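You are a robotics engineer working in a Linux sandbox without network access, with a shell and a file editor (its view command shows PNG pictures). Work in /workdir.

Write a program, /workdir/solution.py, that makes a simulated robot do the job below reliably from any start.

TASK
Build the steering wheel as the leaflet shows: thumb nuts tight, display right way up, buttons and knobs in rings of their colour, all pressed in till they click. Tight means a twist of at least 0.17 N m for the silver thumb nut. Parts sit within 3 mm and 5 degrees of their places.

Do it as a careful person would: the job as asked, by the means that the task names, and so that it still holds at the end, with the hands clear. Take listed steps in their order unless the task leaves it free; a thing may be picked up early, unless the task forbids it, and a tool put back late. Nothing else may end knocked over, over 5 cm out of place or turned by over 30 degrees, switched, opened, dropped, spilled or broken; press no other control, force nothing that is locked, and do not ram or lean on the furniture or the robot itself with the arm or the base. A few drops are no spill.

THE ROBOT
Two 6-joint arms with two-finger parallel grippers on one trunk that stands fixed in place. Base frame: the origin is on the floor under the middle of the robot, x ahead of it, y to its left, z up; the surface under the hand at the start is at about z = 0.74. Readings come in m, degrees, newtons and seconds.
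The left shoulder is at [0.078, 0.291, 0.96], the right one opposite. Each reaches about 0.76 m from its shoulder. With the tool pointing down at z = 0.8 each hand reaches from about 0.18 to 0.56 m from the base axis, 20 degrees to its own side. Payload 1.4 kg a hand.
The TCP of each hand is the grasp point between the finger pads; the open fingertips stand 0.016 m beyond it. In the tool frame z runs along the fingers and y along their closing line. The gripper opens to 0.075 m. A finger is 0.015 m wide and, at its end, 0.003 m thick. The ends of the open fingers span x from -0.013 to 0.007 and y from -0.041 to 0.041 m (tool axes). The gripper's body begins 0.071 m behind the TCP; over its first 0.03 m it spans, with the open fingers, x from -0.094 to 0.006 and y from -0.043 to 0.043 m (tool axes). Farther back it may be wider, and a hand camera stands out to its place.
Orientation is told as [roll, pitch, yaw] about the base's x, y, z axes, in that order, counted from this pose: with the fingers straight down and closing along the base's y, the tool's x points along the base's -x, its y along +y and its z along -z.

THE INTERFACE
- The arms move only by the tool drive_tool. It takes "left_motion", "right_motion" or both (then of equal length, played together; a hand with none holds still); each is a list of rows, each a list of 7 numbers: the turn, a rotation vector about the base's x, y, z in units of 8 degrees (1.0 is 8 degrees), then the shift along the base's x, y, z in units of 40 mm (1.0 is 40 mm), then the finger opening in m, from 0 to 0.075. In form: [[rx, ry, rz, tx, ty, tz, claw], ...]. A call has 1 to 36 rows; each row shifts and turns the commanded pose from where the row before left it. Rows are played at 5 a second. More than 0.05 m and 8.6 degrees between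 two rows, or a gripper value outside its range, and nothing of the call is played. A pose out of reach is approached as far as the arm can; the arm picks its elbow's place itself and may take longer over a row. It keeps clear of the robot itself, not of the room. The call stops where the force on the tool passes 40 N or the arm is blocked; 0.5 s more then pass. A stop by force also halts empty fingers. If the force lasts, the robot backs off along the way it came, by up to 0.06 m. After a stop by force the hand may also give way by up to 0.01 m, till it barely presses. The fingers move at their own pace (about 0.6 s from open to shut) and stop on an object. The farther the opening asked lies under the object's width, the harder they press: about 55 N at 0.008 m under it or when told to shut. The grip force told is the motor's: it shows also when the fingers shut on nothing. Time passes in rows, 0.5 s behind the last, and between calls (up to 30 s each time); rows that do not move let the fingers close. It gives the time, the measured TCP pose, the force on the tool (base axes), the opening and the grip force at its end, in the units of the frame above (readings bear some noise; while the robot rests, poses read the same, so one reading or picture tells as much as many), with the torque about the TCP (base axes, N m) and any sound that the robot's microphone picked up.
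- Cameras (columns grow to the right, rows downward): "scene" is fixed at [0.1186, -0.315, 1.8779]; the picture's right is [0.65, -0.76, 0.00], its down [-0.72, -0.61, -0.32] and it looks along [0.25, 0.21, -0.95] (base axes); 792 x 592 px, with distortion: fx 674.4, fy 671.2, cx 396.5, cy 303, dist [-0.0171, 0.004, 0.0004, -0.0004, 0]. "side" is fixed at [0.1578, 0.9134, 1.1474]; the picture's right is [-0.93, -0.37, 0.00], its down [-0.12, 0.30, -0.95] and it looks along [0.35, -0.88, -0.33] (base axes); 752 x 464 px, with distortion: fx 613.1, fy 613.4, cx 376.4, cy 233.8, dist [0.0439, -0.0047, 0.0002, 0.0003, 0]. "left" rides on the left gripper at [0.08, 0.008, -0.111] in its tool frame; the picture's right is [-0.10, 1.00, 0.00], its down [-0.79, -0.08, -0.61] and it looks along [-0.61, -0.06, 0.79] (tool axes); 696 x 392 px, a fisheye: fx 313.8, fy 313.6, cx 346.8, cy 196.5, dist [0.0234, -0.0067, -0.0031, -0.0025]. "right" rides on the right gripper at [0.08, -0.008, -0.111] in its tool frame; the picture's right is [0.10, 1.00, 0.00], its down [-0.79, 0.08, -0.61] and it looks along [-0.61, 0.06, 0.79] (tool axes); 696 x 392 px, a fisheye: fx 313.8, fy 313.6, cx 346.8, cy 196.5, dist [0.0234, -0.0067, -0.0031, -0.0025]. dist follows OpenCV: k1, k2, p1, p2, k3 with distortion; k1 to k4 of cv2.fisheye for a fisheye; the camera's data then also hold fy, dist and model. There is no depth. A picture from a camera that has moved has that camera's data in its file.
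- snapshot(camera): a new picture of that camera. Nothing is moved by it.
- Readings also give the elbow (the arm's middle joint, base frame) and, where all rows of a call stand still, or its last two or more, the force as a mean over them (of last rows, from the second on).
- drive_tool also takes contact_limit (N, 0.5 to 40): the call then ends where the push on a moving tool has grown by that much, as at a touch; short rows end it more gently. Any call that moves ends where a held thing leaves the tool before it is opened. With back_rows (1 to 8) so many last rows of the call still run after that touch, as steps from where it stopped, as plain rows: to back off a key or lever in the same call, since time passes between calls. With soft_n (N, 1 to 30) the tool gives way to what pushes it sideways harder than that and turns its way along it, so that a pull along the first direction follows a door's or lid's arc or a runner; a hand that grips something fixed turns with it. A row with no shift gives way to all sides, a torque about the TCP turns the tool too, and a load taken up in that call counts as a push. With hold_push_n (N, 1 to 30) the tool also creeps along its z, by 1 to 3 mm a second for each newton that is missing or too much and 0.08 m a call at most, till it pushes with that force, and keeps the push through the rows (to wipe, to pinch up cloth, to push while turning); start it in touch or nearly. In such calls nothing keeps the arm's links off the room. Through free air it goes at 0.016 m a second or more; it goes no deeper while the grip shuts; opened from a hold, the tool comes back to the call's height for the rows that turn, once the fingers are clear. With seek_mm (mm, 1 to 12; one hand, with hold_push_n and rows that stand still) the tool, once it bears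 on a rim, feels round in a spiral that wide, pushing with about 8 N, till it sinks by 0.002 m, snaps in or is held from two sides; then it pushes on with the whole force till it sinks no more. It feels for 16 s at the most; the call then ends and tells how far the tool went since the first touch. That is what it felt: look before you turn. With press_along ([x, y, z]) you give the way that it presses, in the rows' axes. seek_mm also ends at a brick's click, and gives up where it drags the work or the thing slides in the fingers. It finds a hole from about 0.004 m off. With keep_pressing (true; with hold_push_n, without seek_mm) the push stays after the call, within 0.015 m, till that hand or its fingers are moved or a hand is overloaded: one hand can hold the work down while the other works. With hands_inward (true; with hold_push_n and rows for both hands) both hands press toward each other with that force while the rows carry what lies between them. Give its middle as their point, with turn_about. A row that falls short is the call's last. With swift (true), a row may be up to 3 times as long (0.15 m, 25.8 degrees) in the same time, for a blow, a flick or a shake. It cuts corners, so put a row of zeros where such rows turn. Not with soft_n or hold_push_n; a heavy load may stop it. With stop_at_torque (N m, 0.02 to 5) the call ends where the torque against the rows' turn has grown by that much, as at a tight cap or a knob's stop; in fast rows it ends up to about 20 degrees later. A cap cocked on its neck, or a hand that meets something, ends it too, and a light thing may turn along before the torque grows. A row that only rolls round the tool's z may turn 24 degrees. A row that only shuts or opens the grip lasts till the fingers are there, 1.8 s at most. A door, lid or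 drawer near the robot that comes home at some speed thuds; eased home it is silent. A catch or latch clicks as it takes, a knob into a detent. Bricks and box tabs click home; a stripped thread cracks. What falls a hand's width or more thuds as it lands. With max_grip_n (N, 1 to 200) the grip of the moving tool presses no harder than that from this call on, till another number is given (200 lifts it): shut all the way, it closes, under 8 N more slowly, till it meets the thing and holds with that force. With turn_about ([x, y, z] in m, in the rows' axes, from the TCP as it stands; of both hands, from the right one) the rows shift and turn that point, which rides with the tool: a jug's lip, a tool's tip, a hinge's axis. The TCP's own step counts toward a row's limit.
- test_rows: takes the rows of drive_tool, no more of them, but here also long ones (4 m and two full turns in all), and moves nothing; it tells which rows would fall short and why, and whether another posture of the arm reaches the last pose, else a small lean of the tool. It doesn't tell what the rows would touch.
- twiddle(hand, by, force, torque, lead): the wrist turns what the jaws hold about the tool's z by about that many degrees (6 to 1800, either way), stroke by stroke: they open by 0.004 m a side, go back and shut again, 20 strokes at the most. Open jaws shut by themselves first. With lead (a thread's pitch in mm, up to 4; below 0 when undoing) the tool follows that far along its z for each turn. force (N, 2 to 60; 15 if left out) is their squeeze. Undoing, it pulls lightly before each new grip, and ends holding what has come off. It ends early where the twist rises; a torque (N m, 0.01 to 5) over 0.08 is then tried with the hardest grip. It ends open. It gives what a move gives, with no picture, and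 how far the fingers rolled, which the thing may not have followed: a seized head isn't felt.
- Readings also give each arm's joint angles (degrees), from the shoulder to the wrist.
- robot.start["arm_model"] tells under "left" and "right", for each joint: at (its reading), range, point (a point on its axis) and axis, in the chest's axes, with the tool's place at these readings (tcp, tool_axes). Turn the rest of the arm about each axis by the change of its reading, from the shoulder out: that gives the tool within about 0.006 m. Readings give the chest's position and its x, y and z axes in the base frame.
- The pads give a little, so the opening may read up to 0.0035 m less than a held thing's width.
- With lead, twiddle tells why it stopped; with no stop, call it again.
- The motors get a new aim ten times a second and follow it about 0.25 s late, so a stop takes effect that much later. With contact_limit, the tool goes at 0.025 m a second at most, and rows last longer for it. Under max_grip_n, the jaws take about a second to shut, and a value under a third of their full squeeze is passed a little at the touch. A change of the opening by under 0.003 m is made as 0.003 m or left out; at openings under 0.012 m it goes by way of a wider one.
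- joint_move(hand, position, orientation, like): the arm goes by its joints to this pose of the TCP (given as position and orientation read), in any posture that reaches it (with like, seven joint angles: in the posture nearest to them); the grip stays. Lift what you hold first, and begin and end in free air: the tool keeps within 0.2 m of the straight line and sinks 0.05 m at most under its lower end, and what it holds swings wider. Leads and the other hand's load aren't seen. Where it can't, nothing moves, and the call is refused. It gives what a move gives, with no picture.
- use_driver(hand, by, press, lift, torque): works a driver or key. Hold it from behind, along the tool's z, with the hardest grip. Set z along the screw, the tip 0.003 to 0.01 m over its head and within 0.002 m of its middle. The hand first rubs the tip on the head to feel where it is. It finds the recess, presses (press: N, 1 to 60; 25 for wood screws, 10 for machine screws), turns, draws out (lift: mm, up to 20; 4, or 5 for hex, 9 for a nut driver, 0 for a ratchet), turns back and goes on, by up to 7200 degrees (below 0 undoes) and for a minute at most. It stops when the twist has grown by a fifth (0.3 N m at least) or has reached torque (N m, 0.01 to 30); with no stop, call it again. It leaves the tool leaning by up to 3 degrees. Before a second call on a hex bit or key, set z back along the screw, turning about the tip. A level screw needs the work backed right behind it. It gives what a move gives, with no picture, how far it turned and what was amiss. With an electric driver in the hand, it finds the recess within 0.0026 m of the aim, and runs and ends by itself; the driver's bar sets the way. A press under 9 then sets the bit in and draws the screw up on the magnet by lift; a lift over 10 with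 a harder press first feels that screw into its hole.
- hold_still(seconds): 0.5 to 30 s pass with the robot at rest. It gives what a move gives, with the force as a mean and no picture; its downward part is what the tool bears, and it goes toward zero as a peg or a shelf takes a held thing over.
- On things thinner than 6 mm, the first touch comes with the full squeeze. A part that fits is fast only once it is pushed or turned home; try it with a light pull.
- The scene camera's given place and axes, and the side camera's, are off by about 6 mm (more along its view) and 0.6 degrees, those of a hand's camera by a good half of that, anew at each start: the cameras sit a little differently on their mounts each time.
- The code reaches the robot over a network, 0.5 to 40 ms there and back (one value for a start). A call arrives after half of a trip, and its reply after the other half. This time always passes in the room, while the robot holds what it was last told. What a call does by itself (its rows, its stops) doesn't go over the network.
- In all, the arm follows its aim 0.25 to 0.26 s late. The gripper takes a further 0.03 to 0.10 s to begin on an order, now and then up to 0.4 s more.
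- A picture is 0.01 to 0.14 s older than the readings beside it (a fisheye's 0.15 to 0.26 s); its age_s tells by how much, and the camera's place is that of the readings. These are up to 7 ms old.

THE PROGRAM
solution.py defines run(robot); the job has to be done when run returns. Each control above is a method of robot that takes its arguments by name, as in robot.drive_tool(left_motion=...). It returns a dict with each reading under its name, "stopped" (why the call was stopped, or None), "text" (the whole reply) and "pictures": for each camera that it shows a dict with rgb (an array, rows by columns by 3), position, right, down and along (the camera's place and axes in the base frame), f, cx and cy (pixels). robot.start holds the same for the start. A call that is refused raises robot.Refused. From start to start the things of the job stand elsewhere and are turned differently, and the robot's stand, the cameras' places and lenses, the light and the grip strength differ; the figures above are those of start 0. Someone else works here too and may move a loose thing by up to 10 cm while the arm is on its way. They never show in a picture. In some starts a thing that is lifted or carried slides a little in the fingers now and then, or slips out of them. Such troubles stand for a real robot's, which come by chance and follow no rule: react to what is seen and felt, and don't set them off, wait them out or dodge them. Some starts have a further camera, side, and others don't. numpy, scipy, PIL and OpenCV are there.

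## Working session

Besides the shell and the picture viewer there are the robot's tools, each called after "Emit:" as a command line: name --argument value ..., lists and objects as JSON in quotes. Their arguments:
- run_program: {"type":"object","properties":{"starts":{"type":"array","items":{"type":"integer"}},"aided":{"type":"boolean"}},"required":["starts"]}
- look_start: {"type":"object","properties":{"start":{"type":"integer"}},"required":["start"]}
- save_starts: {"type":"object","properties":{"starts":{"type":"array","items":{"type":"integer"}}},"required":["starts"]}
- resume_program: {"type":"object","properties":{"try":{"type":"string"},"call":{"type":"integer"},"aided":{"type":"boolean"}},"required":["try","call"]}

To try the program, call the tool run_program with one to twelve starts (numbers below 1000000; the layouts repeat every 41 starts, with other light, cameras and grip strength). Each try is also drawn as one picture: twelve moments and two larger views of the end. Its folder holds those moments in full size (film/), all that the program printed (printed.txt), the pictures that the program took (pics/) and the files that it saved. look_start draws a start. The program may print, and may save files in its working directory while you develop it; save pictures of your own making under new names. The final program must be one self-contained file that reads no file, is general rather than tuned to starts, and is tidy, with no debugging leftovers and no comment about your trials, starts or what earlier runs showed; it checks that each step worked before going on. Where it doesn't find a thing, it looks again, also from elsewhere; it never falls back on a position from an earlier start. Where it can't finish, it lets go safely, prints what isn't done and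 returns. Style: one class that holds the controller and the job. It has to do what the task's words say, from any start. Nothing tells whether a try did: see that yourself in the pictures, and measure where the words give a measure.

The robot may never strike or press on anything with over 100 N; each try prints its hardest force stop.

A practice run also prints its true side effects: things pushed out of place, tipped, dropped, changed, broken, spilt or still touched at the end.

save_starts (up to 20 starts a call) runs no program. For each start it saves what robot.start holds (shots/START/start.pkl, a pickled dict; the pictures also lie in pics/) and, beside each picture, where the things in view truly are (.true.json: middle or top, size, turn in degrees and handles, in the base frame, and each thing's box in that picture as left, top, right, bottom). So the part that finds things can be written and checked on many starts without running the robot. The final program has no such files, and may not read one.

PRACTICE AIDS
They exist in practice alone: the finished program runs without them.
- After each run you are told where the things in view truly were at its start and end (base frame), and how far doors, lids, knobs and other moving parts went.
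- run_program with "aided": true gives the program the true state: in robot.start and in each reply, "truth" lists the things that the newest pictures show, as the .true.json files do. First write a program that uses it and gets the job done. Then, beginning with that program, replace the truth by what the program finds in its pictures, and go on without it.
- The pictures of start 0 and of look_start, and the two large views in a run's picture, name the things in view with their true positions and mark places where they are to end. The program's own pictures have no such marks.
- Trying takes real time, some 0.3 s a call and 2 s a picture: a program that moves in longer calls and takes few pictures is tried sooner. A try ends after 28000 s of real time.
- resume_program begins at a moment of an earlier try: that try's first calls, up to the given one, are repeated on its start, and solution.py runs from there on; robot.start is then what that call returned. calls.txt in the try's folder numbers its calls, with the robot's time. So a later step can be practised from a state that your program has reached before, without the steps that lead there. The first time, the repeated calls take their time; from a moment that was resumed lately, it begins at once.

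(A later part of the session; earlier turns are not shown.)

```bash
cd /workdir && rm -rf runs/034_start*/pics runs/034_start*/*.npz 2>/dev/null; ls runs/034_start62 | head -8; cat src/p9_steps.py
```

```text
c0019.pkl
c0057.pkl
c0086.pkl
c0119.pkl
c0151.pkl
c0183.pkl
c0260.pkl
c0277.pkl

    # ------------------------------------------------------------ taking and laying down

    def locate(self, part, aside):
        """Looks closely at a part with the hand that is to take it, and gives the plan for that."""
        if part["name"] not in self.known:
            twins = [item for item in self.parts if item["kind"] == part["kind"] in ("nut", "grip") and item["name"] not in self.seated]
            self.lost |= {item["name"] for item in twins}
            self.search(twins or [part])
        if part["name"] not in self.known:
            raise Trouble(f"the {part['name']} is nowhere to be seen")
        way, looked = self.plan(part, aside), []
        hand = way["hand"] if way else min(HANDS, key=lambda hand: np.linalg.norm(self.centre(part) - shoulder_of(hand)))
        while hand not in looked:
            looked.append(hand)
            self.take_turn(hand)
            self.inspect(hand, part)
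            way = self.plan(part, aside, hand)
            hand = way["hand"] if way else hand
        self.take_turn(hand)
        return way

    def approach(self, hand, name, hold, opening):
        """Brings the tool to just over a pose on a thing, looking at that thing on the way down."""
        def above(height):
            T = self.resting(self.things[name]) @ hold
            return pose(height * way_out(T)) @ T

        self.grasp(hand, opening)
        self.travel(hand, above(0.045))
        for height in (0.022, 0.011):
            if not self.see(hand, name) and not self.is_blind(hand, above(0.0)):
                raise Trouble(f"the {name} does not show under the fingers")
            self.sink(hand, above(height), 0.15)
        return above

    def hover(self, hand, T, point):
        """Creeps up to a true pose until this point on the tool is over its place, and gives the step that is left there."""
        for _ in range(4):
            self.sink(hand, T, 0.05)
            miss = step_between(self.tool(hand) @ pose(point), T @ pose(point))
            if np.linalg.norm(miss[:2]) < 1 * MM:
                break
        return miss

    def draw_out(self, hand, part):
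        """Moves a part that has just been taken out from under the work or the robot's shelf."""
        T = self.where(part["name"])
        higher = [name for name in self.seated if self.where(name)[2, 3] > T[2, 3] + 5 * MM]
        boxes = self.obstacles(self.known - set(higher))[len(self.blocks):] + ROBOT_BOXES
        angles, lengths = combinations(range(0, 360, 30), np.arange(0, 0.06, 0.005))
        moves = pose(spin("z", angles)[:, :3, 0] * lengths[:, None])
        gaps = clearance(moves @ T, corners_of(part["shape"]), boxes, 0.012)
        best = np.argmax(gaps - lengths / 10)
        if lengths[best] > 0:
            self.rise(hand, 0.009, 0.2)
            self.glide(hand, moves[best] @ self.tool(hand), 0.2)

    def pick(self, part, way):
        """Takes a part in the planned way, lifts it and sees how it sits in the fingers."""
        name, hand, hold = part["name"], way["hand"], self.resting(part) @ way["poses"]
        opening = float(opening_for(hold, way["widths"]))
        self.failed_holds[name].append((hand, hold))
        above = self.approach(hand, name, way["poses"], opening)
        self.sink(hand, above(0.0))
        if self.tool(hand)[2, 3] > above(0.007)[2, 3]:
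            raise Trouble(f"the fingers met something beside the {name}")
        source, width = self.resting(part), self.grasp(hand, 0.0)
        in_hand = inverse(self.tool(hand)) @ source
        least = 2 * part["core"][2] if is_long(part) else part["holds"]["widths"].min()
        if not 0.8 * least - 1 * MM < width < 1.1 * way["widths"] + 3 * MM:
            self.grasp(hand, opening)
            if width < 3 * MM:
                self.false_places.append(self.centre(part))
            raise Trouble(f"the fingers did not shut on the {name}")
        self.believe(name, in_hand, spread_of(1.5, 1.5, 1.5, 2, 3, 2), hand)
        self.overturned -= {name} - self.misfits
        self.misfits.discard(name)
        self.held = {"hand": hand, "part": part, "width": width, "source": source, "taken at": self.tool(hand), "square": False}
        if source[2, 3] > TABLE + 0.018 and source[2, 2] > 0.995 and "blocks" in part:
            self.blocks.append(box_around(carry(source, at_height(part["blocks"], 0) * MM), heading(source[:3, 0])))
        self.draw_out(hand, part)
        self.rise(hand, 0.035, 0.3)
        self.held["width"] = self.reading[hand + "_grip_width"]
        view, square = self.snap(hand), squared(part, in_hand, self.held["width"])
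        if square is not None:
            to_beat = -1.0 if alike(part, in_hand, square) else self.measure(view, name)["merit"] - 0.1
            self.believe(name, square, spread_of(1.5, 1.0, 1.5, 1.5, 3, 1.5), hand)
            self.held["square"] = self.measure(view, name)["merit"] > to_beat
        if not self.held["square"]:
            self.believe(name, in_hand, spread_of(1.5, 1.5, 1.5, 3, 3, 3), hand)
        self.observe(view, name, SLIDE if self.held["square"] else spread_of(3, 3, 3, 12, 12, 12))
        if name in self.lost and source[2, 3] > TABLE + 0.015 and self.measure(view, name)["merit"] < 0.75:
            self.held["square"] = False
        self.failed_holds[name].pop()
        self.clicked.discard(name)

    def drag(self, part):
        """Draws a part that no hand can take into easier reach, with the shut fingers on its top."""
        name, T = part["name"], self.resting(part)
        hand, start, move, end = self.plan_drag(part)
        self.take_turn(hand)
        above = self.approach(hand, name, inverse(T) @ start, 0.0)
        self.hover(hand, shift(z=5 * MM) @ above(0.0), PAD)
        self.touch_down(hand, 0.005)
        self.glide(hand, pose(1.15 * move) @ self.tool(hand), 0.1, 1.0, hold_push_n=5, press_along=[0, 0, -1])
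        self.withdraw(hand)
        self.believe(name, end, spread_of(20, 20, 3, 5, 5, 20))

    def load_at(self, T, height=0.0):
        """The tool's pose that puts the held part this high over the pose T."""
        return shift(z=height) @ T @ inverse(self.value[self.held["part"]["name"]])

    def let_go(self, T):
        """The held part is at T from now on."""
        self.believe(self.held["part"]["name"], T, spread_of(3, 3, 3, 3, 3, 5), anchor=self.held["hand"] + " fingers")
        self.held = None

    def release(self, T):
        hand, width = self.held["hand"], self.held["width"]
        self.let_go(T)
        self.grasp(hand, width + 0.011)
        self.withdraw(hand)

    def lay_down(self, place):
        """Sets the held part down at this pose, by feel."""
        hand, name = self.held["hand"], self.held["part"]["name"]
        self.tried_places[name].append(place)
        self.travel(hand, self.load_at(place, 0.03))
        self.observe(self.snap(hand), name, SLIDE)
        self.sink(hand, self.load_at(place, 0.012))
        self.touch_down(hand, 0.012)
        if self.where(name)[2, 3] > place[2, 3] + 0.01:
            self.blocks.append(box_around(carry(place, corners_of(self.things[name]["shape"]))))
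            raise Trouble(f"something is in the way under the {name}")
        self.release(place)

    # ------------------------------------------------------------ seating

    def see_base(self, view):
        return self.observe(view, self.base(), spread_of(0.6, 0.6, 0.3, 0.2, 0.2, 0.5))

    def look_at_work(self, hand):
        """Measures the held part and the work in one view, and tells whether the work showed."""
        view, name = self.snap(hand), self.held["part"]["name"]
        self.loosen(name, spread_of(0.2, 0.1, 0.2, 0.2, 0.4, 0.2))
        self.observe(view, name, SLIDE)
        return self.see_base(view)

    def height_over_seat(self):
        """How high the held part is over its seat, as read and as seen; the arm may be bent by a load, so nothing is learnt."""
        hand, part = self.held["hand"], self.held["part"]
        value, spread = dict(self.value), self.spread.copy()
        read = step_between(self.seat_of(part), self.where(part["name"]))
        self.loosen(hand + " play", np.eye(6) * PLAY ** 2)
        self.look_at_work(hand)
        seen = step_between(self.seat_of(part), self.where(part["name"]))
        self.value, self.spread = value, spread
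        return (read[2] + seen[2]) / 2 if np.linalg.norm(seen[:2]) < 8 * MM else np.inf

    def insert(self):
        """Brings the held part over its seat, lets it find its way in, and tries to press it home."""
        hand, part = self.held["hand"], self.held["part"]
        name, depth, plate = part["name"], part["depth"], part["kind"] == "plate"
        proud = 0.0 if plate else max(part["proud"], overhang(self.load_way())[0])
        twist = spin("z", part["turns"][self.seating_costs(hand, part, self.load_way(), self.obstacles()).argmin()])

        def above(height):
            """A leaning tool slides forward when it touches, so it aims a little short."""
            T = self.load_at(self.seat_of(part) @ twist, depth + height)
            return shift(*-4 * MM * T[:2, 2] * np.linalg.norm(T[:2, 2])) @ T

        def is_in(share):
            return name in self.clicked or self.height_over_seat() < proud + share * (depth - proud)

        def goes_in(share):
            if not is_in(share):
                return False
            if part["kind"] not in CLICKING or name in self.clicked:
                return True
            self.press(hand, name, 30)
            return is_in(0.35)

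        top = max(0.04, self.seat_of(part)[2, 3] + 0.085 - (above(0.0) @ self.value[hand + " camera"])[2, 3])
        self.travel(hand, above(top))
        self.brought.add(name)
        for width in (5, 7, 9, 9):
            seen = self.look_at_work(hand)
            for height in (top / 2, 0.009):
                self.sink(hand, above(height), 0.15)
                seen |= self.look_at_work(hand)
            if not seen:
                self.distrust(hand)
                raise Trouble(f"the seat of the {name} does not show")
            aside = shift(*self.random.normal(0, 1.3 * MM, 2) * (plate and width > 5))
            miss = self.hover(hand, aside @ above(0.004), self.value[name][:3, 3])
            if np.linalg.norm(miss[:2]) < 4 * MM and np.linalg.norm(miss[3:]) < math.radians(9):
                self.touch_down(hand, depth - proud + 0.004)
                if goes_in(0.35):
                    return
                self.push(hand, 8, 2, seek_mm=width)
                if goes_in(0.4 if plate else 0.55):
                    return
                self.push(hand, 2)
            self.rise(hand, max(above(0.7 * top)[2, 3] - self.tool(hand)[2, 3], 0.005), 0.15)
        raise Trouble(f"the {name} does not go in")

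    def seat(self):
        """Seats the held part and lets it go."""
        hand, part = self.held["hand"], self.held["part"]
        self.insert()
        self.push(hand, 2)
        self.release(self.where(part["name"]))
        return hand

    def seen_at_seat(self, hand, part):
        """How far a part is seen from its seat, in the room's axes; None where it does not show there."""
        view = self.snap(hand)
        self.see_base(view)
        view["camera"], seat = self.where(hand + " camera"), self.seat_of(part)
        screens, doubt = self.screens(view, part["name"]), spread_of(0.6, 0.6, 4, 1.5, 1.5, 1)
        fits = [fit_shape(view, part["shape"], seat, doubt, screens, 6, shift(z=z) @ seat) for z in np.arange(0, 0.013, 0.003)]
        fits = [fit for fit in fits if fit["share"] > part["shows"] and fit["count"] > 15 and fit["pose"][2, 3] > seat[2, 3] - 4.5 * MM]
        return step_between(seat, max(fits, key=lambda fit: fit["share"])["pose"]) if fits else None

    def confirm(self, hand, part):
        """Counts a part as seated if it is seen down at its seat, from where the hand is or from elsewhere; gives its height there."""
        name = part["name"]
        self.seated.pop(name, None)
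        self.known.add(name)
        self.believe(name, self.seat_of(part), spread_of(0.5, 0.5, 0.3, 0.15, 0.15, 1), anchor=self.base())
        for yaw in (None, 50, -50):
            if yaw is not None:
                self.look_at(hand, self.seat_of(part)[:3, 3], yaw, 20, 0.17 + np.linalg.norm(corners_of(part["shape"]), axis=1).max())
            off = self.seen_at_seat(hand, part)
            if off is not None and off[2] < part["proud"] + 3 * MM:
                self.seated[name] = off[2]
                return off[2]
        self.false_places.append(self.centre(part))
        raise Trouble(f"the {name} does not sit at its seat")

    def reject(self, part):
        """A part sits wrongly at its seat, and has to come off again."""
        del self.seated[part["name"]]
        self.misfits.add(part["name"])

    def press_home(self, part):
        """Presses on a seated part with the shut fingers until it clicks, and gives the hand that did.
        Leaning fingers slide forward as they press, so they begin short of its middle."""
        _, half_width, height = corners_of(part["shape"]).max(0)
        point = self.seat_of(part)[:3, 3] + height * UP
        leans = touching(tool_pose((0, 0, 0), *combinations(ANY_TURN, range(-12, 51, 6))))
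        ahead = leans[:, :3, 2] * (1, 1, 0)
        leans = pose(-0.9 * half_width * ahead * np.linalg.norm(ahead, axis=1, keepdims=True)) @ leans
        way = {"poses": leans, "widths": np.zeros(len(leans))}
        costs = {hand: self.costs(hand, pose([point + 4 * MM * UP]), way, self.obstacles(), 0.0)[0] + 3 * leans[:, 2, 2]
                 + 0.2 * (hand in self.parked) for hand in HANDS}
        hand = min(HANDS, key=lambda hand: costs[hand].min())
        if costs[hand].min() == np.inf:
            raise Trouble(f"no hand can press the {part['name']}")
        on_base = inverse(self.where(self.base())) @ pose(point) @ leans[costs[hand].argmin()]
        self.take_turn(hand)
        self.approach(hand, self.base(), on_base, 0.0)
        self.touch_down(hand, 0.011)
        if part["name"] not in self.clicked:
            self.press(hand, part["name"], 54)
        self.rise(hand, 0.045)
        return hand

    # ------------------------------------------------------------ tightening

    def plan_strokes(self, part):
        """The hand, its hold on a nut that is on its stud, and the yaw about which it can turn that nut and by how much."""
        boxes, options = self.obstacles([part["name"]]), []
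        for hand, hold in itertools.product(HANDS, holds([((0, 0), 0, 22, 0)], [5.5], range(2, 57, 4))["poses"]):
            place = pose(self.seat_of(part)[:3, 3])
            yaws = heading(place[:3, 3] - shoulder_of(hand)) + np.arange(-115, 116, 5)
            free = self.ease(hand, place @ spin("z", yaws) @ hold, 0.036, boxes) > 0.4
            for good, run in itertools.groupby(zip(yaws, free), lambda pair: pair[1]):
                span = [yaw for yaw, _ in run]
                merit = min(span[-1] - span[0], 180) + 200 * -hold[2, 2] - 30 * (hand in self.parked)
                if good and span[-1] - span[0] >= 20:
                    options.append((merit, hand, hold, np.mean(span), min(span[-1] - span[0], 180) / 2))
        if not options:
            raise Trouble(f"no hand can turn the {part['name']}")
        return max(options, key=lambda option: option[0])[1:]

    def tighten(self, part):
        """Runs a nut down stroke by stroke, and tightens it until it holds well over the twist that is asked."""
        name, to_go = part["name"], self.seated[part["name"]] / MM * 360
        if to_go < 2 * 360 and name not in self.efforts:
            self.reject(part)
            self.overturned.add(name)
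            raise Trouble(f"the {name} went on upside down")
        hand, hold, middle, most = self.plan_strokes(part)
        rate = 14 * min(1.0, 0.1 / (0.06 + 0.22 * np.linalg.norm(hold[:2, 2])))
        squeeze, yaw, turned, tight = 0.018, middle, 0.0, False

        def at(angle):
            return pose(self.seat_of(part)[:3, 3]) @ spin("z", angle) @ hold

        def swing(start, end, opening, wait, pace=rate, trust=0.0, **options):
            """Turns the hand about the nut. Open fingers go a little higher, clear of the clamp plate; shut ones bear down on a nut that has not caught."""
            self.opening[hand] = opening
            shares = np.r_[np.zeros(wait), eased(abs(end - start) / pace), [1.0, 1.0] * (trust > 0)]
            lifts = np.where(np.arange(len(shares)) < len(shares) - 2, 4 * MM * (trust > 0), 0.0)
            lifts -= 3 * MM * np.minimum(2 * shares, 1.0) * (opening < 0.03 and turned < 200)
            path = [self.told_for(hand, shift(z=lift) @ at(start + share * (end - start))) for share, lift in zip(shares, lifts)]
            self.drive(hand, path, trust, swift=True, **options)
            return (start + end) / 2 + wrap(heading(self.tool(hand)[:3, 1]) - heading(at((start + end) / 2)[:3, 1]))

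        def twists(opening, enough=np.inf):
            """The greatest twist at the wrist after any of some short steps."""
            steps, found = middle + np.linspace(1, -1, 5) * min(20, most), []
            swing(yaw, steps[0], 0.036, 2, trust=0.4)
            for start, end in zip(steps, steps[1:]):
                reached = swing(start, end, opening, 3 * (not found), 5)
                found.append(self.reading[hand + "_torque"][2])
                if found[-1] > enough or (enough < np.inf and not holds_the_nut()):
                    break
            return reached, max(found)

        def holds_the_nut():
            return self.reading[hand + "_grip_width"] > 0.0193 and self.reading[hand + "_gripper_force"] > 5

        self.take_turn(hand)
        self.approach(hand, self.base(), inverse(self.where(self.base())) @ at(yaw), 0.036)
        self.sink(hand, at(yaw))
        yaw, idle = twists(0.036)
        near_end = name in self.efforts
        self.efforts.append(name)
        while turned < to_go + 4.5 * 360:
            if near_end:
                yaw, twist = twists(squeeze - 3.5 * MM, idle + 0.3)
                tight = twist > idle + 0.3 and holds_the_nut()
                if tight or not holds_the_nut():
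                    break
            half = most if turned > 80 else min(most, 25)
            swing(yaw, middle + half, 0.036, 2, trust=0.4)
            yaw = swing(middle + half, middle - half, squeeze, 2, stop_at_torque=0.24)
            turned += max(middle + half - yaw, 20)
            if self.reading[hand + "_grip_width"] < squeeze + 0.5 * MM and not holds_the_nut():
                break
            squeeze += np.clip((self.reading[hand + "_gripper_force"] - 24) * 0.07 * MM, -0.5 * MM, 0.5 * MM)
            near_end = self.reading["stopped"] or self.reading[hand + "_torque"][2] > idle + 0.2 or turned > min(to_go, 6.3 * 360)
        self.grasp(hand, 0.036)
        self.rise(hand, 0.04)
        if self.confirm(hand, part) > 3 * MM or not tight:
            raise Trouble(f"the {name} is not tight")

    # ------------------------------------------------------------ the job

    def recover(self):
        """Gets the hands clear, and lays down what they hold: at a free place, or else where it was taken."""
        for hand in HANDS:
            if hand not in self.parked:
                self.withdraw(hand)
        if self.held:
            try:
                place = self.plan_load(True)
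            except Trouble:
                place = self.held["source"]
                if self.costs(self.held["hand"], place[None], self.load_way(), [], 0.0, -0.3).min() == np.inf:
                    place = self.held["taken at"] @ self.value[self.held["part"]["name"]]
            self.lay_down(place)

    def set_down(self):
        """Sets the held part down on whatever is under it."""
        for _ in range(2):
            self.touch_down(self.held["hand"], 0.08)
        self.release(self.where(self.held["part"]["name"]))

    def attempt(self, action, *arguments):
        """Tells whether an action went without trouble."""
        try:
            action(*arguments)
        except (Trouble, self.robot.Refused) as trouble:
            print(f"Trouble: {trouble}.")
            return False
        return True

    def advance(self, part, aside):
        """Moves a part on by one step: within reach, to a better place, or to its seat and fast."""
        name = part["name"]
        if name not in self.seated:
            aside = aside or name in self.misfits
            way = self.locate(part, aside)
            if np.linalg.norm(self.where(name)[:3, 3] - self.seat_of(part)[:3, 3]) < part["proud"] + 3 * MM and not aside:
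                hand = min(HANDS, key=lambda hand: hand in self.parked)
            elif way is None:
                return self.drag(part)
            else:
                self.pick(part, way)
                place = self.plan_load(aside)
                if place is not None:
                    return self.lay_down(place)
                hand = self.seat()
            self.confirm(hand, part)
        if part["kind"] == "nut":
            self.tighten(part)
        elif part["kind"] in CLICKING and name not in self.clicked:
            self.confirm(self.press_home(part), part)
            self.efforts.append(name)
            if name not in self.clicked:
                if self.efforts.count(name) % 3 == 0:
                    self.reject(part)
                raise Trouble(f"the {name} did not click")
        self.done.append(name)

    def work_on(self, part, aside=False):
        """Advances a part and tells whether that went well; if not, gets ready for another try."""
        went_well = self.attempt(self.advance, part, aside)
        if not went_well and not any(self.attempt(self.recover) for _ in range(3)) and self.held:
            self.set_down()
        return went_well

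    def survey(self):
        self.search(self.fixtures + self.parts)
        if "jig" not in self.known:
            raise Trouble("the jig is nowhere to be seen")
        corners = np.concatenate([carry(self.where(name), corners_of(self.things[name]["shape"])) for name in self.known])
        among = np.zeros(self.bare.shape, np.uint8)
        cv2.fillConvexPoly(among, cv2.convexHull(((corners - GRID[0, 0])[:, :2] / GRID_STEP).astype(np.int32)), 1)
        self.bare &= among > 0

    def fit(self, parts):
        """Fits the parts of one step, in any order; one that gives trouble waits for the others."""
        waiting = [part for part in parts if part["name"] not in self.done]
        while waiting:
            part = waiting.pop(0)
            name, went_well = part["name"], self.work_on(part)
            self.patience[name] -= 1 if went_well else 2
            if name not in self.done and self.patience[name] > 0:
                waiting.insert(0 if went_well else len(waiting), part)
            elif name not in self.done and part["kind"] == "plate":
                raise Trouble(f"the {name} could not be fitted")
            elif name not in self.done and name not in self.seated:
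                self.known.discard(name)

    def check_over(self):
        """Looks at the pressed parts once more; one that has come loose or is not at its seat is not done."""
        for part in self.parts:
            if part["kind"] in CLICKING and part["name"] in self.done:
                hand = min(HANDS, key=lambda hand: hand in self.parked)
                if not (part["name"] in self.clicked and self.attempt(self.confirm, hand, part)):
                    self.done.remove(part["name"])

    def build(self):
        self.survey()
        for part in self.parts:
            for _ in range(4):
                if part["name"] not in self.known or "blocks" in part or not self.is_hemmed_in(part):
                    break
                self.work_on(part, aside=True)
        for _, step in itertools.groupby(self.parts, lambda part: part["name"] if part["kind"] == "plate" else part["kind"]):
            self.fit(step)
        self.check_over()
        self.patience = {name: max(left, 6) for name, left in self.patience.items()}
        self.fit(self.parts)

    def run(self):
        self.attempt(self.build)
        if self.held:
            self.attempt(self.set_down)
        for hand in HANDS:
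            if not self.attempt(self.park, hand):
                self.attempt(self.rise, hand, 0.1)
        missing = [part["name"] for part in self.parts if part["name"] not in self.done]
        print("Not done: " + ", ".join(missing) + "." if missing else "The steering wheel is built.")


def run(robot):
    WheelBuilder(robot).run()
```

```bash
cd /workdir && cat src/p8_job.py
```

```text
    # ------------------------------------------------------------ moving

    def angles_for(self, hand, T):
        """The joint readings for a true pose; rather than stretch the elbow straight, the tool leans a little."""
        outward = spin("z", heading(T[:3, 3] - shoulder_of(hand)))
        leans = pose(carry(T, PAD)) @ outward @ spin("y", -np.arange(0, 12, 0.2)) @ outward.T @ pose(-carry(T, PAD))
        angles = self.read_angles(hand, leans @ T)
        return angles[np.argmax(np.minimum(angles[:, 2], LOWEST_ANGLES[2] + 0.02))]

    def told_for(self, hand, T):
        return arm_pose(hand, self.angles_for(hand, T))[0]

    def drive(self, hand, path, trust=0.0, **options):
        """Plays a row for each of these read poses. Trust says how far the reading at the end tells where the arm rests."""
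        steps = np.array([step_between(A, B) for A, B in zip([self.aim[hand], *path], path)])
        rows = np.column_stack([np.degrees(steps[:, 3:]) / 8, steps[:, :3] / 0.04, np.full(len(path), self.opening[hand])])
        self.parked.discard(hand)
        for first in range(0, len(rows), 36):
            self.take_reading(self.robot.drive_tool(**{hand + "_motion": rows[first:first + 36].tolist()}, **options))
            if self.reading["stopped"] or any("out of reach" in key for key in self.reading):
                trust = 1.0
                break
        self.aim[hand] = nudge(path[-1], trust * step_between(path[-1], told_tool(self.reading, hand)))
        if self.held and self.held["hand"] == hand and self.reading[hand + "_grip_width"] < 0.55 * self.held["width"]:
            name = self.held["part"]["name"]
            self.let_go(self.where(name))
            self.known.discard(name)
            self.lost.add(name)
            raise Trouble(f"the {name} slipped out of the fingers")
        return self.reading

    def glide(self, hand, T, pace=0.12, trust=0.7, **options):
        """Goes straight to a true pose; pace is the share of a full row that each row may take."""
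        step = step_between(self.aim[hand], self.told_for(hand, T))
        path = [nudge(self.aim[hand], share * step) for share in eased(row_length(step) / pace)]
        return self.drive(hand, path + path[-1:], trust, **options)

    def sink(self, hand, T, pace=0.12):
        """Glides down to a true pose, but no farther than to a firm touch."""
        return self.glide(hand, T, pace, contact_limit=15)

    def obstacles(self, but=()):
        boxes = list(self.blocks)
        for name in sorted(self.known - set(but)):
            if self.carrier[name] is None:
                boxes += boxes_of(self.things[name]["shape"], self.where(name))
        return boxes

    def spikes(self):
        return carry(self.where("jig"), self.things["jig"]["spikes"]) if "jig" in self.known else np.zeros((1, 3))

    def gap_to_robot(self, hand, poses, points):
        """How far these points on the tool stay off the robot, truly and as its readings have it."""
        told = arm_pose(hand, self.read_angles(hand, poses))[0]
        return np.minimum(clearance(poses, points, ROBOT_BOXES, 0.03), clearance(told, points, ROBOT_BOXES, 0.03))

    def travel(self, hand, T):
        """Goes to a true pose by way of the joints, rising and swinging out as far as it takes to clear everything."""
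        points = np.concatenate(gripper_points(self.opening[hand]))
        if self.held and self.held["hand"] == hand:
            part = self.held["part"]
            points = np.concatenate([points, carry(self.value[part["name"]], corners_of(part["shape"])[::3])])
        boxes, ends = self.obstacles(), np.array([self.tool(hand), T])
        best, floor = None, ends[:, 2, 3].min()
        for height, bulge in itertools.product(np.arange(floor, max(floor + 0.01, 1.02), 0.02), (0.0, 0.06)):
            raised = [self.angles_for(hand, lifted(end, height)) for end in ends]
            halfway = self.true_arm(hand, np.mean(raised, 0))[0]
            halfway[:2, 3] += bulge * unit(halfway[:3, 3] - shoulder_of(hand))[:2]
            corners = np.array([self.angles[hand], raised[0], self.read_angles(hand, halfway), raised[1], self.angles_for(hand, T)])
            corners[1:] = np.clip(corners[1:], LOWEST_ANGLES + 0.02, HIGHEST_ANGLES - 0.02)
            legs = [np.linspace(a, b, int(np.degrees(abs(b - a)).max() / 3) + 2)[1:] for a, b in zip(corners, corners[1:])]
            crossing = self.true_arm(hand, np.concatenate([corners[1:2], *legs[1:3]]))[0]
            gap = min(clearance(crossing, points, boxes).min(), lowest(crossing, points).min() - TABLE,
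                      gap_to_spikes(crossing, self.opening[hand], self.spikes()).min(),
                      self.gap_to_robot(hand, crossing, points).min() * 3)
            if best is None or gap > best[0] + 1 * MM:
                best = gap, legs
            if gap > 0.025:
                break
        way = [self.aim[hand], *arm_pose(hand, np.concatenate(best[1]))[0]]
        steps = [step_between(A, B) for A, B in zip(way, way[1:])]
        ends = np.cumsum([row_length(step) for step in steps])
        places = np.interp(eased(ends[-1] / 0.9) * ends[-1], np.r_[0, ends], np.arange(len(way)))
        path = [nudge(way[index], (place - index) * steps[index])
                for place, index in zip(places, np.minimum(places.astype(int), len(steps) - 1))]
        if self.drive(hand, path + path[-1:], 0.4)["stopped"]:
            raise Trouble("the arm was stopped on its way")

    def grasp(self, hand, opening):
        self.opening[hand] = min(opening, WIDE_OPEN)
        return self.drive(hand, [self.aim[hand]])[hand + "_grip_width"]

    def park(self, hand):
        if hand not in self.parked:
            self.travel(hand, tool_pose((0.17, 0.56 * side_of(hand), 0.97), 70 * side_of(hand), 8))
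            self.parked.add(hand)

    def rise(self, hand, height, pace=0.4):
        self.glide(hand, shift(z=height) @ self.tool(hand), pace)

    def withdraw(self, hand):
        """Draws the fingers clear of what they were at; beside the robot's shelf they go on to above it."""
        self.glide(hand, pose(0.04 * way_out(self.tool(hand))) @ self.tool(hand), 0.4)
        x, _, z = self.tool(hand)[:3, 3]
        if x < SHELF_FRONT + 0.08 and z < SHELF_TOP:
            self.glide(hand, lifted(self.tool(hand), SHELF_TOP + 0.02), 0.4)

    def push(self, hand, force, rows=6, **options):
        """Presses straight down with this force."""
        return self.drive(hand, [self.aim[hand]] * rows, 1.0, hold_push_n=force, press_along=[0, 0, -1], **options)

    def touch_down(self, hand, distance):
        """Comes to rest gently on what lies about this far below."""
        floor, rows = self.tool(hand)[2, 3] - distance - 0.012, int(distance / 0.003) + 4
        for _ in range(10):
            height = self.tool(hand)[2, 3]
            self.push(hand, 3, rows)
            rows = 6
            if not floor < self.tool(hand)[2, 3] < height - 1.5 * MM:
                return

    def press(self, hand, name, most):
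        """Presses straight down on a part from a touch, ever harder until it clicks or up to this force, and eases off.
        The wrist is soft, so each joint is aimed beyond its place by as much as it gives under that force."""
        angles = arm_angles(hand, self.aim[hand])
        give = -GIVE * joint_effects(arm_pose(hand, angles)[1], carry(self.aim[hand], PAD))[2]
        for force in range(6, most + 1, 6):
            self.drive(hand, arm_pose(hand, angles + np.outer((force - 3, force, force), give))[0])
            if name in self.clicked or self.reading["stopped"]:
                break
        step = step_between(self.aim[hand], arm_pose(hand, angles + min(force, 7) * give)[0])
        self.drive(hand, [nudge(self.aim[hand], share * step) for share in eased(row_length(step) / 0.3)], 1.0)

    # ------------------------------------------------------------ planning

    def ease(self, hand, poses, openings, boxes, rise=0.035):
        """How easily the hand takes each of these poses and rises from it: 1 with room to spare, below 0 not at all."""
        room = np.minimum(*(joint_room(self.read_angles(hand, shift(z=z) @ poses)) for z in (0.0, rise)))
        result = np.minimum(room / 16, 1.0)
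        sizes = np.round(np.broadcast_to(openings, len(poses)) / 0.003)
        for size in np.unique(sizes[result > 0]):
            chosen = (result > 0) & (sizes == size)
            tools, (tips, shanks, body) = poses[chosen], gripper_points(size * 0.003)
            finger_gap = np.minimum.reduce([clearance(shift(z=3 * MM) @ tools, tips, boxes, 0.005), lowest(tools, tips) - TABLE + 3 * MM,
                                            clearance(tools, shanks, boxes, 0.005), lowest(tools, shanks) - TABLE + 1 * MM])
            body_gap = np.minimum.reduce([clearance(tools, body, boxes, 0.016), lowest(tools, body) - TABLE,
                                          gap_to_spikes(tools, size * 0.003, self.spikes()) - 3 * MM,
                                          self.gap_to_robot(hand, tools, np.concatenate([tips, shanks, body])) - 4 * MM])
            result[chosen] = np.minimum.reduce([result[chosen], finger_gap / 0.004, body_gap / 0.015])
        return result

    def is_blind(self, hand, poses):
        """Whether the hand's camera does not see these poses of the tool from a little over them."""
        return is_behind_shelf((poses @ self.value[hand + " camera"])[..., :3, 3] + 0.022 * UP, poses[..., :3, 3])

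    def costs(self, hand, places, ways, boxes, spare=SPARE, least=0.1, rise=0.035):
        """What it costs to hold a part at each place in each of these ways, with the fingers open by spare more."""
        poses = (places[:, None] @ ways["poses"]).reshape(-1, 4, 4)
        ease = self.ease(hand, poses, opening_for(poses, np.tile(ways["widths"], len(places)), spare), boxes, rise)
        cost = 1.5 * (1 - ease) ** 2 + 0.06 * abs(arm_angles(hand, poses)[:, 5]) + np.where(ease > least, 0.0, np.inf)
        cost += 0.5 * self.is_blind(hand, poses)
        return cost.reshape(len(places), len(ways["poses"]))

    def taking_costs(self, hand, part, places, ways, boxes):
        """The same for a part's own holds, which are made for a part that stands about level or for a round one that lies."""
        suits = np.where(ways["lying"], lies(part, places)[:, None], places[:, 2:3, 2] > (0.97 if "core" in part else 0.8))
        return np.where(suits, self.costs(hand, places, ways, boxes) + ways["fault"], np.inf)

    def seats(self, part):
        return self.seat_of(part) @ spin("z", part["turns"])

    def seating_costs(self, hand, part, ways, boxes):
        """What it costs to seat a part in each of its turns and each of these ways."""
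        raised = {**ways, "poses": shift(z=overhang(ways)) @ ways["poses"]}
        engages = (ways["poses"][:, 2, 2] < -0.22) & (overhang(ways) < part["depth"] - 1.5 * MM)
        return np.where(engages, self.costs(hand, self.seats(part), raised, boxes, 0.008, 0.22, min(part["depth"] + 0.007, 0.035)), np.inf)

    def assembly(self, part):
        """Boxes around all that is built before a part's turn."""
        earlier = self.parts[:[item["name"] for item in self.parts].index(part["name"])]
        return [box for item in earlier if item["kind"] != part["kind"] or item["kind"] == "plate"
                for box in boxes_of(item["shape"], self.seat_of(item))]

    def free_places(self, part):
        """Poses on bare bench, among the other things and in reach, in which a part may be laid down.
        One that is too far over to be stood up is tipped so far that it falls the right way."""
        points, corners = GRID[::6, ::6].reshape(-1, 3), corners_of(part["shape"])
        size = np.linalg.norm(corners[:, :2], axis=1).max()
        boxes = self.obstacles([part["name"]]) + self.assembly(self.parts[-1]) + ROBOT_BOXES
        room = cv2.distanceTransform(self.bare.astype(np.uint8), cv2.DIST_L2, 5)[::6, ::6].ravel() * GRID_STEP
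        room = np.minimum(room, clearance(pose(points), np.zeros((1, 3)), boxes, 0.2))
        reach = np.min([abs(np.linalg.norm((points - shoulder_of(hand))[:, :2], axis=1) - 0.33) for hand in HANDS], axis=0)
        merit = np.where((room > 0.022 + 0.3 * size) & (reach < 0.25), np.minimum(room - size, 0.045) - reach / 10, -np.inf)
        rests = [part["rests"][index] for index in part["lay"]]
        uprightness = self.resting(part)[2, 2]
        if is_round(part) and uprightness < -0.5:
            rests.append(shift(z=2 * MM) @ rests[-1] @ spin("y", 13))
        elif is_long(part) and uprightness < 0.6:
            tipped = spin("x", np.array([52, -52, 90, -90])) if uprightness > -0.5 else spin("y", np.array([62, -62, 73, -73, 180]))
            rests += list(shift(z=6 * MM - lowest(tipped, corners)) @ tipped)
        rests = [spin("z", yaw) @ rest for rest in rests for yaw in ((0,) if is_round(part) and not lies(part, rest) else range(0, 360, 20))]
        places = []
        while len(places) < 24 * len(rests) and merit.max() > -np.inf:
            point = points[merit.argmax()]
            places += [pose(point) @ rest for rest in rests]
            merit[np.linalg.norm(points - point, axis=1) < 0.055] = -np.inf
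        places = np.array(places).reshape(-1, 4, 4)
        return places[clearance(places, np.concatenate([corners, corners / 2]), boxes) > 0.014]

    def stopovers(self, part, boxes):
        """Free places for a part, and what it costs to bring it from each to its seat, with one more stop at most."""
        places, ways, tables = self.free_places(part), part["holds"], []
        for hand in HANDS:
            seating, useful = self.seating_costs(hand, part, ways, boxes).min(0), ways["lying"].copy()
            for cost in (seating + ways["fault"], ways["fault"] + 0.3 * self.random.random(len(seating))):
                useful[np.argsort(cost)[:40]] = True
            tables.append((self.taking_costs(hand, part, places, some(ways, useful), boxes), seating[useful]))
        taking, seating = (np.concatenate(column, -1) for column in zip(*tables))
        onward = (taking + (taking + seating).min(1, keepdims=True)).min(0, initial=np.inf) + DETOUR
        return places, (taking + np.minimum(seating, onward)).min(1) + DETOUR

    def plan(self, part, aside, favourite=None):
        """The hand and the hold to take a part with, for its seat or for a place from which it is easier to; None if there is none."""
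        T, now = self.resting(part), self.obstacles([part["name"]])
        later, options = now + self.assembly(part) * aside, []

        def offer(hand, ways, costs, straight):
            costs = costs + 0.3 * (favourite == other(hand))
            for failed_hand, failed in self.failed_holds[part["name"]]:
                costs += 0.8 * (failed_hand == hand) * (np.linalg.norm((T @ ways["poses"] - failed) * (1, 1, 1, 30), axis=(1, 2)) < 0.7)
            if len(costs):
                options.append({**some(ways, costs.argmin()), "hand": hand, "cost": costs.min(), "straight": straight})

        def cheapest():
            return min(options, key=lambda option: option["cost"], default={"cost": np.inf})

        taking = {hand: self.taking_costs(hand, part, T[None], part["holds"], now)[0] for hand in HANDS}
        for hand in HANDS * (not aside):
            offer(hand, part["holds"], taking[hand] + self.seating_costs(hand, part, part["holds"], now).min(0), True)
        if cheapest()["cost"] > DETOUR + 0.4 and min(costs.min() for costs in taking.values()) < np.inf:
            places, remaining = self.stopovers(part, later)
            for hand in HANDS:
                best = np.argsort(taking[hand])[:min(60, np.isfinite(taking[hand]).sum())]
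                laying = self.costs(hand, places, some(part["holds"], best), later) + remaining[:, None]
                offer(hand, some(part["holds"], best), taking[hand][best] + laying.min(0, initial=np.inf), False)
        if cheapest()["cost"] > 2.2 and "core" in part:
            ways = rough_holds(part, T, top_under(T[:3, 3], self.tops(part))[0])
            for hand in HANDS:
                offer(hand, ways, self.costs(hand, T[None], ways, now)[0] + ways["fault"] + 2.0, False)
        return cheapest() if cheapest()["cost"] < np.inf else None

    def plan_load(self, aside):
        """Where to take the held part: a free place, or None for its seat."""
        hand, part = self.held["hand"], self.held["part"]
        way, boxes = self.load_way(), self.obstacles() + self.assembly(part) * aside
        straight = self.seating_costs(hand, part, way, boxes).min() if self.held["square"] and not aside else np.inf
        if straight < 1.0:
            return None
        places, remaining = self.stopovers(part, boxes)
        laying = self.costs(hand, places, way, boxes)[:, 0] + np.minimum(remaining, 9.0 - 4 * places[:, 2, 2])
        falls = is_long(part) * (places[:, 2, 2] < 0.9)
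        laying += 20 * falls * (0.05 - clearance(places, corners_of(part["shape"]), boxes))
        for tried in self.tried_places[part["name"]]:
            laying += 0.5 * (np.linalg.norm((places - tried) * (1, 1, 1, 10), axis=(1, 2)) < 0.7)
        if min(straight, laying.min(initial=np.inf)) == np.inf:
            raise Trouble(f"the {part['name']} is held askew")
        return None if straight < laying.min(initial=np.inf) else places[laying.argmin()]

    def plan_drag(self, part):
        """The hand, its first pose and its way for dragging a part, and where that part will end as it trails behind.
        The taller the part, the nearer its middle the fingers must bear, or it tips."""
        T, boxes, corners = self.resting(part), self.obstacles([part["name"]]), corners_of(part["shape"])
        top, long = np.r_[self.centre(part)[:2], carry(T, corners)[:, 2].max()], is_long(part)
        rim, drags, options = np.zeros((1, 3)), [], []
        if "top" in part and T[2, 2] > 0.9:
            outline, height, _ = part["top"]
            rim = (carry(T, halo(outline, height, -8)) - top) * (1, 1, 0)
            rim *= (30 - height) * MM / max(abs(rim).max(), 0.03)
        for angle, length, share in itertools.product(range(0, 360, 15), (0.03, 0.05, 0.07), (1, -1 if long else 0.4)):
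            move = carry(spin("z", angle), (length, 0, 0))
            lead = share * (unit(T[:3, 0] * (1, 1, 0)) * 0.028 if long else rim[np.argmax(rim @ move)])
            tail, path = top - lead, []
            for spot in np.linspace(top + lead, top + lead + move, 8):
                tail = spot - unit(spot - tail) * 2 * np.linalg.norm(lead)
                path.append(pose(spot) @ spin("z", long * (heading(spot - tail) - heading(lead))) @ pose(-top - lead) @ T)
            gaps = clearance(np.array(path), corners, boxes, 0.004)
            if gaps.min() >= gaps[0] and unit(lead) @ unit(move) > -0.4:
                for hand in HANDS:
                    out = (path[-1][:3, 3] - shoulder_of(hand)) * (1, 1, 0)
                    effort = abs(np.linalg.norm(out) - 0.35) + 0.07 * long * abs(unit(out) @ path[-1][:3, 1])
                    drags.append((effort + 0.01 * self.random.random(), hand, top + lead, move, path[-1]))
        leans = touching(tool_pose((0, 0, 0), *combinations(range(0, 360, 15), range(-20, 51, 10), range(-70, 71, 10))))
        for effort, hand, spot, move, end in sorted(drags, key=lambda drag: drag[0])[:24]:
            costs = self.costs(hand, pose(np.linspace(spot, spot + move, 3)), {"poses": leans, "widths": np.zeros(len(leans))}, boxes, 0.0)
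            costs = costs.max(0) + leans[:, 2, 2]
            options.append((costs.min() + 30 * effort, hand, pose(spot) @ leans[costs.argmin()], move, end))
        best = min(options, key=lambda option: option[0], default=[np.inf])
        if best[0] == np.inf:
            raise Trouble(f"no hand reaches the {part['name']}")
        return best[1:]

    def load_way(self):
        return one_way(inverse(self.value[self.held["part"]["name"]]), self.held["width"])

    def is_hemmed_in(self, part):
        """Whether what is built before a part's turn would cover it or make it hard to take."""
        gone = [item["name"] for item in self.parts if item["kind"] != part["kind"] or item["kind"] == "plate"] + [part["name"]]
        now, built, T = self.obstacles(gone), self.assembly(part), self.resting(part)
        rough = rough_holds(part, T, top_under(T[:3, 3], self.tops(part))[0]) if "core" in part else some(part["holds"], [])

        def easiest(boxes):
            return min(np.r_[self.taking_costs(hand, part, T[None], part["holds"], boxes)[0],
                             self.costs(hand, T[None], rough, boxes)[0] + rough["fault"] + DETOUR].min() for hand in HANDS)

        return clearance(T[None], corners_of(part["shape"]), built)[0] < 0.002 or easiest(now + built) >= max(easiest(now) + 0.3, 1.0)
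```

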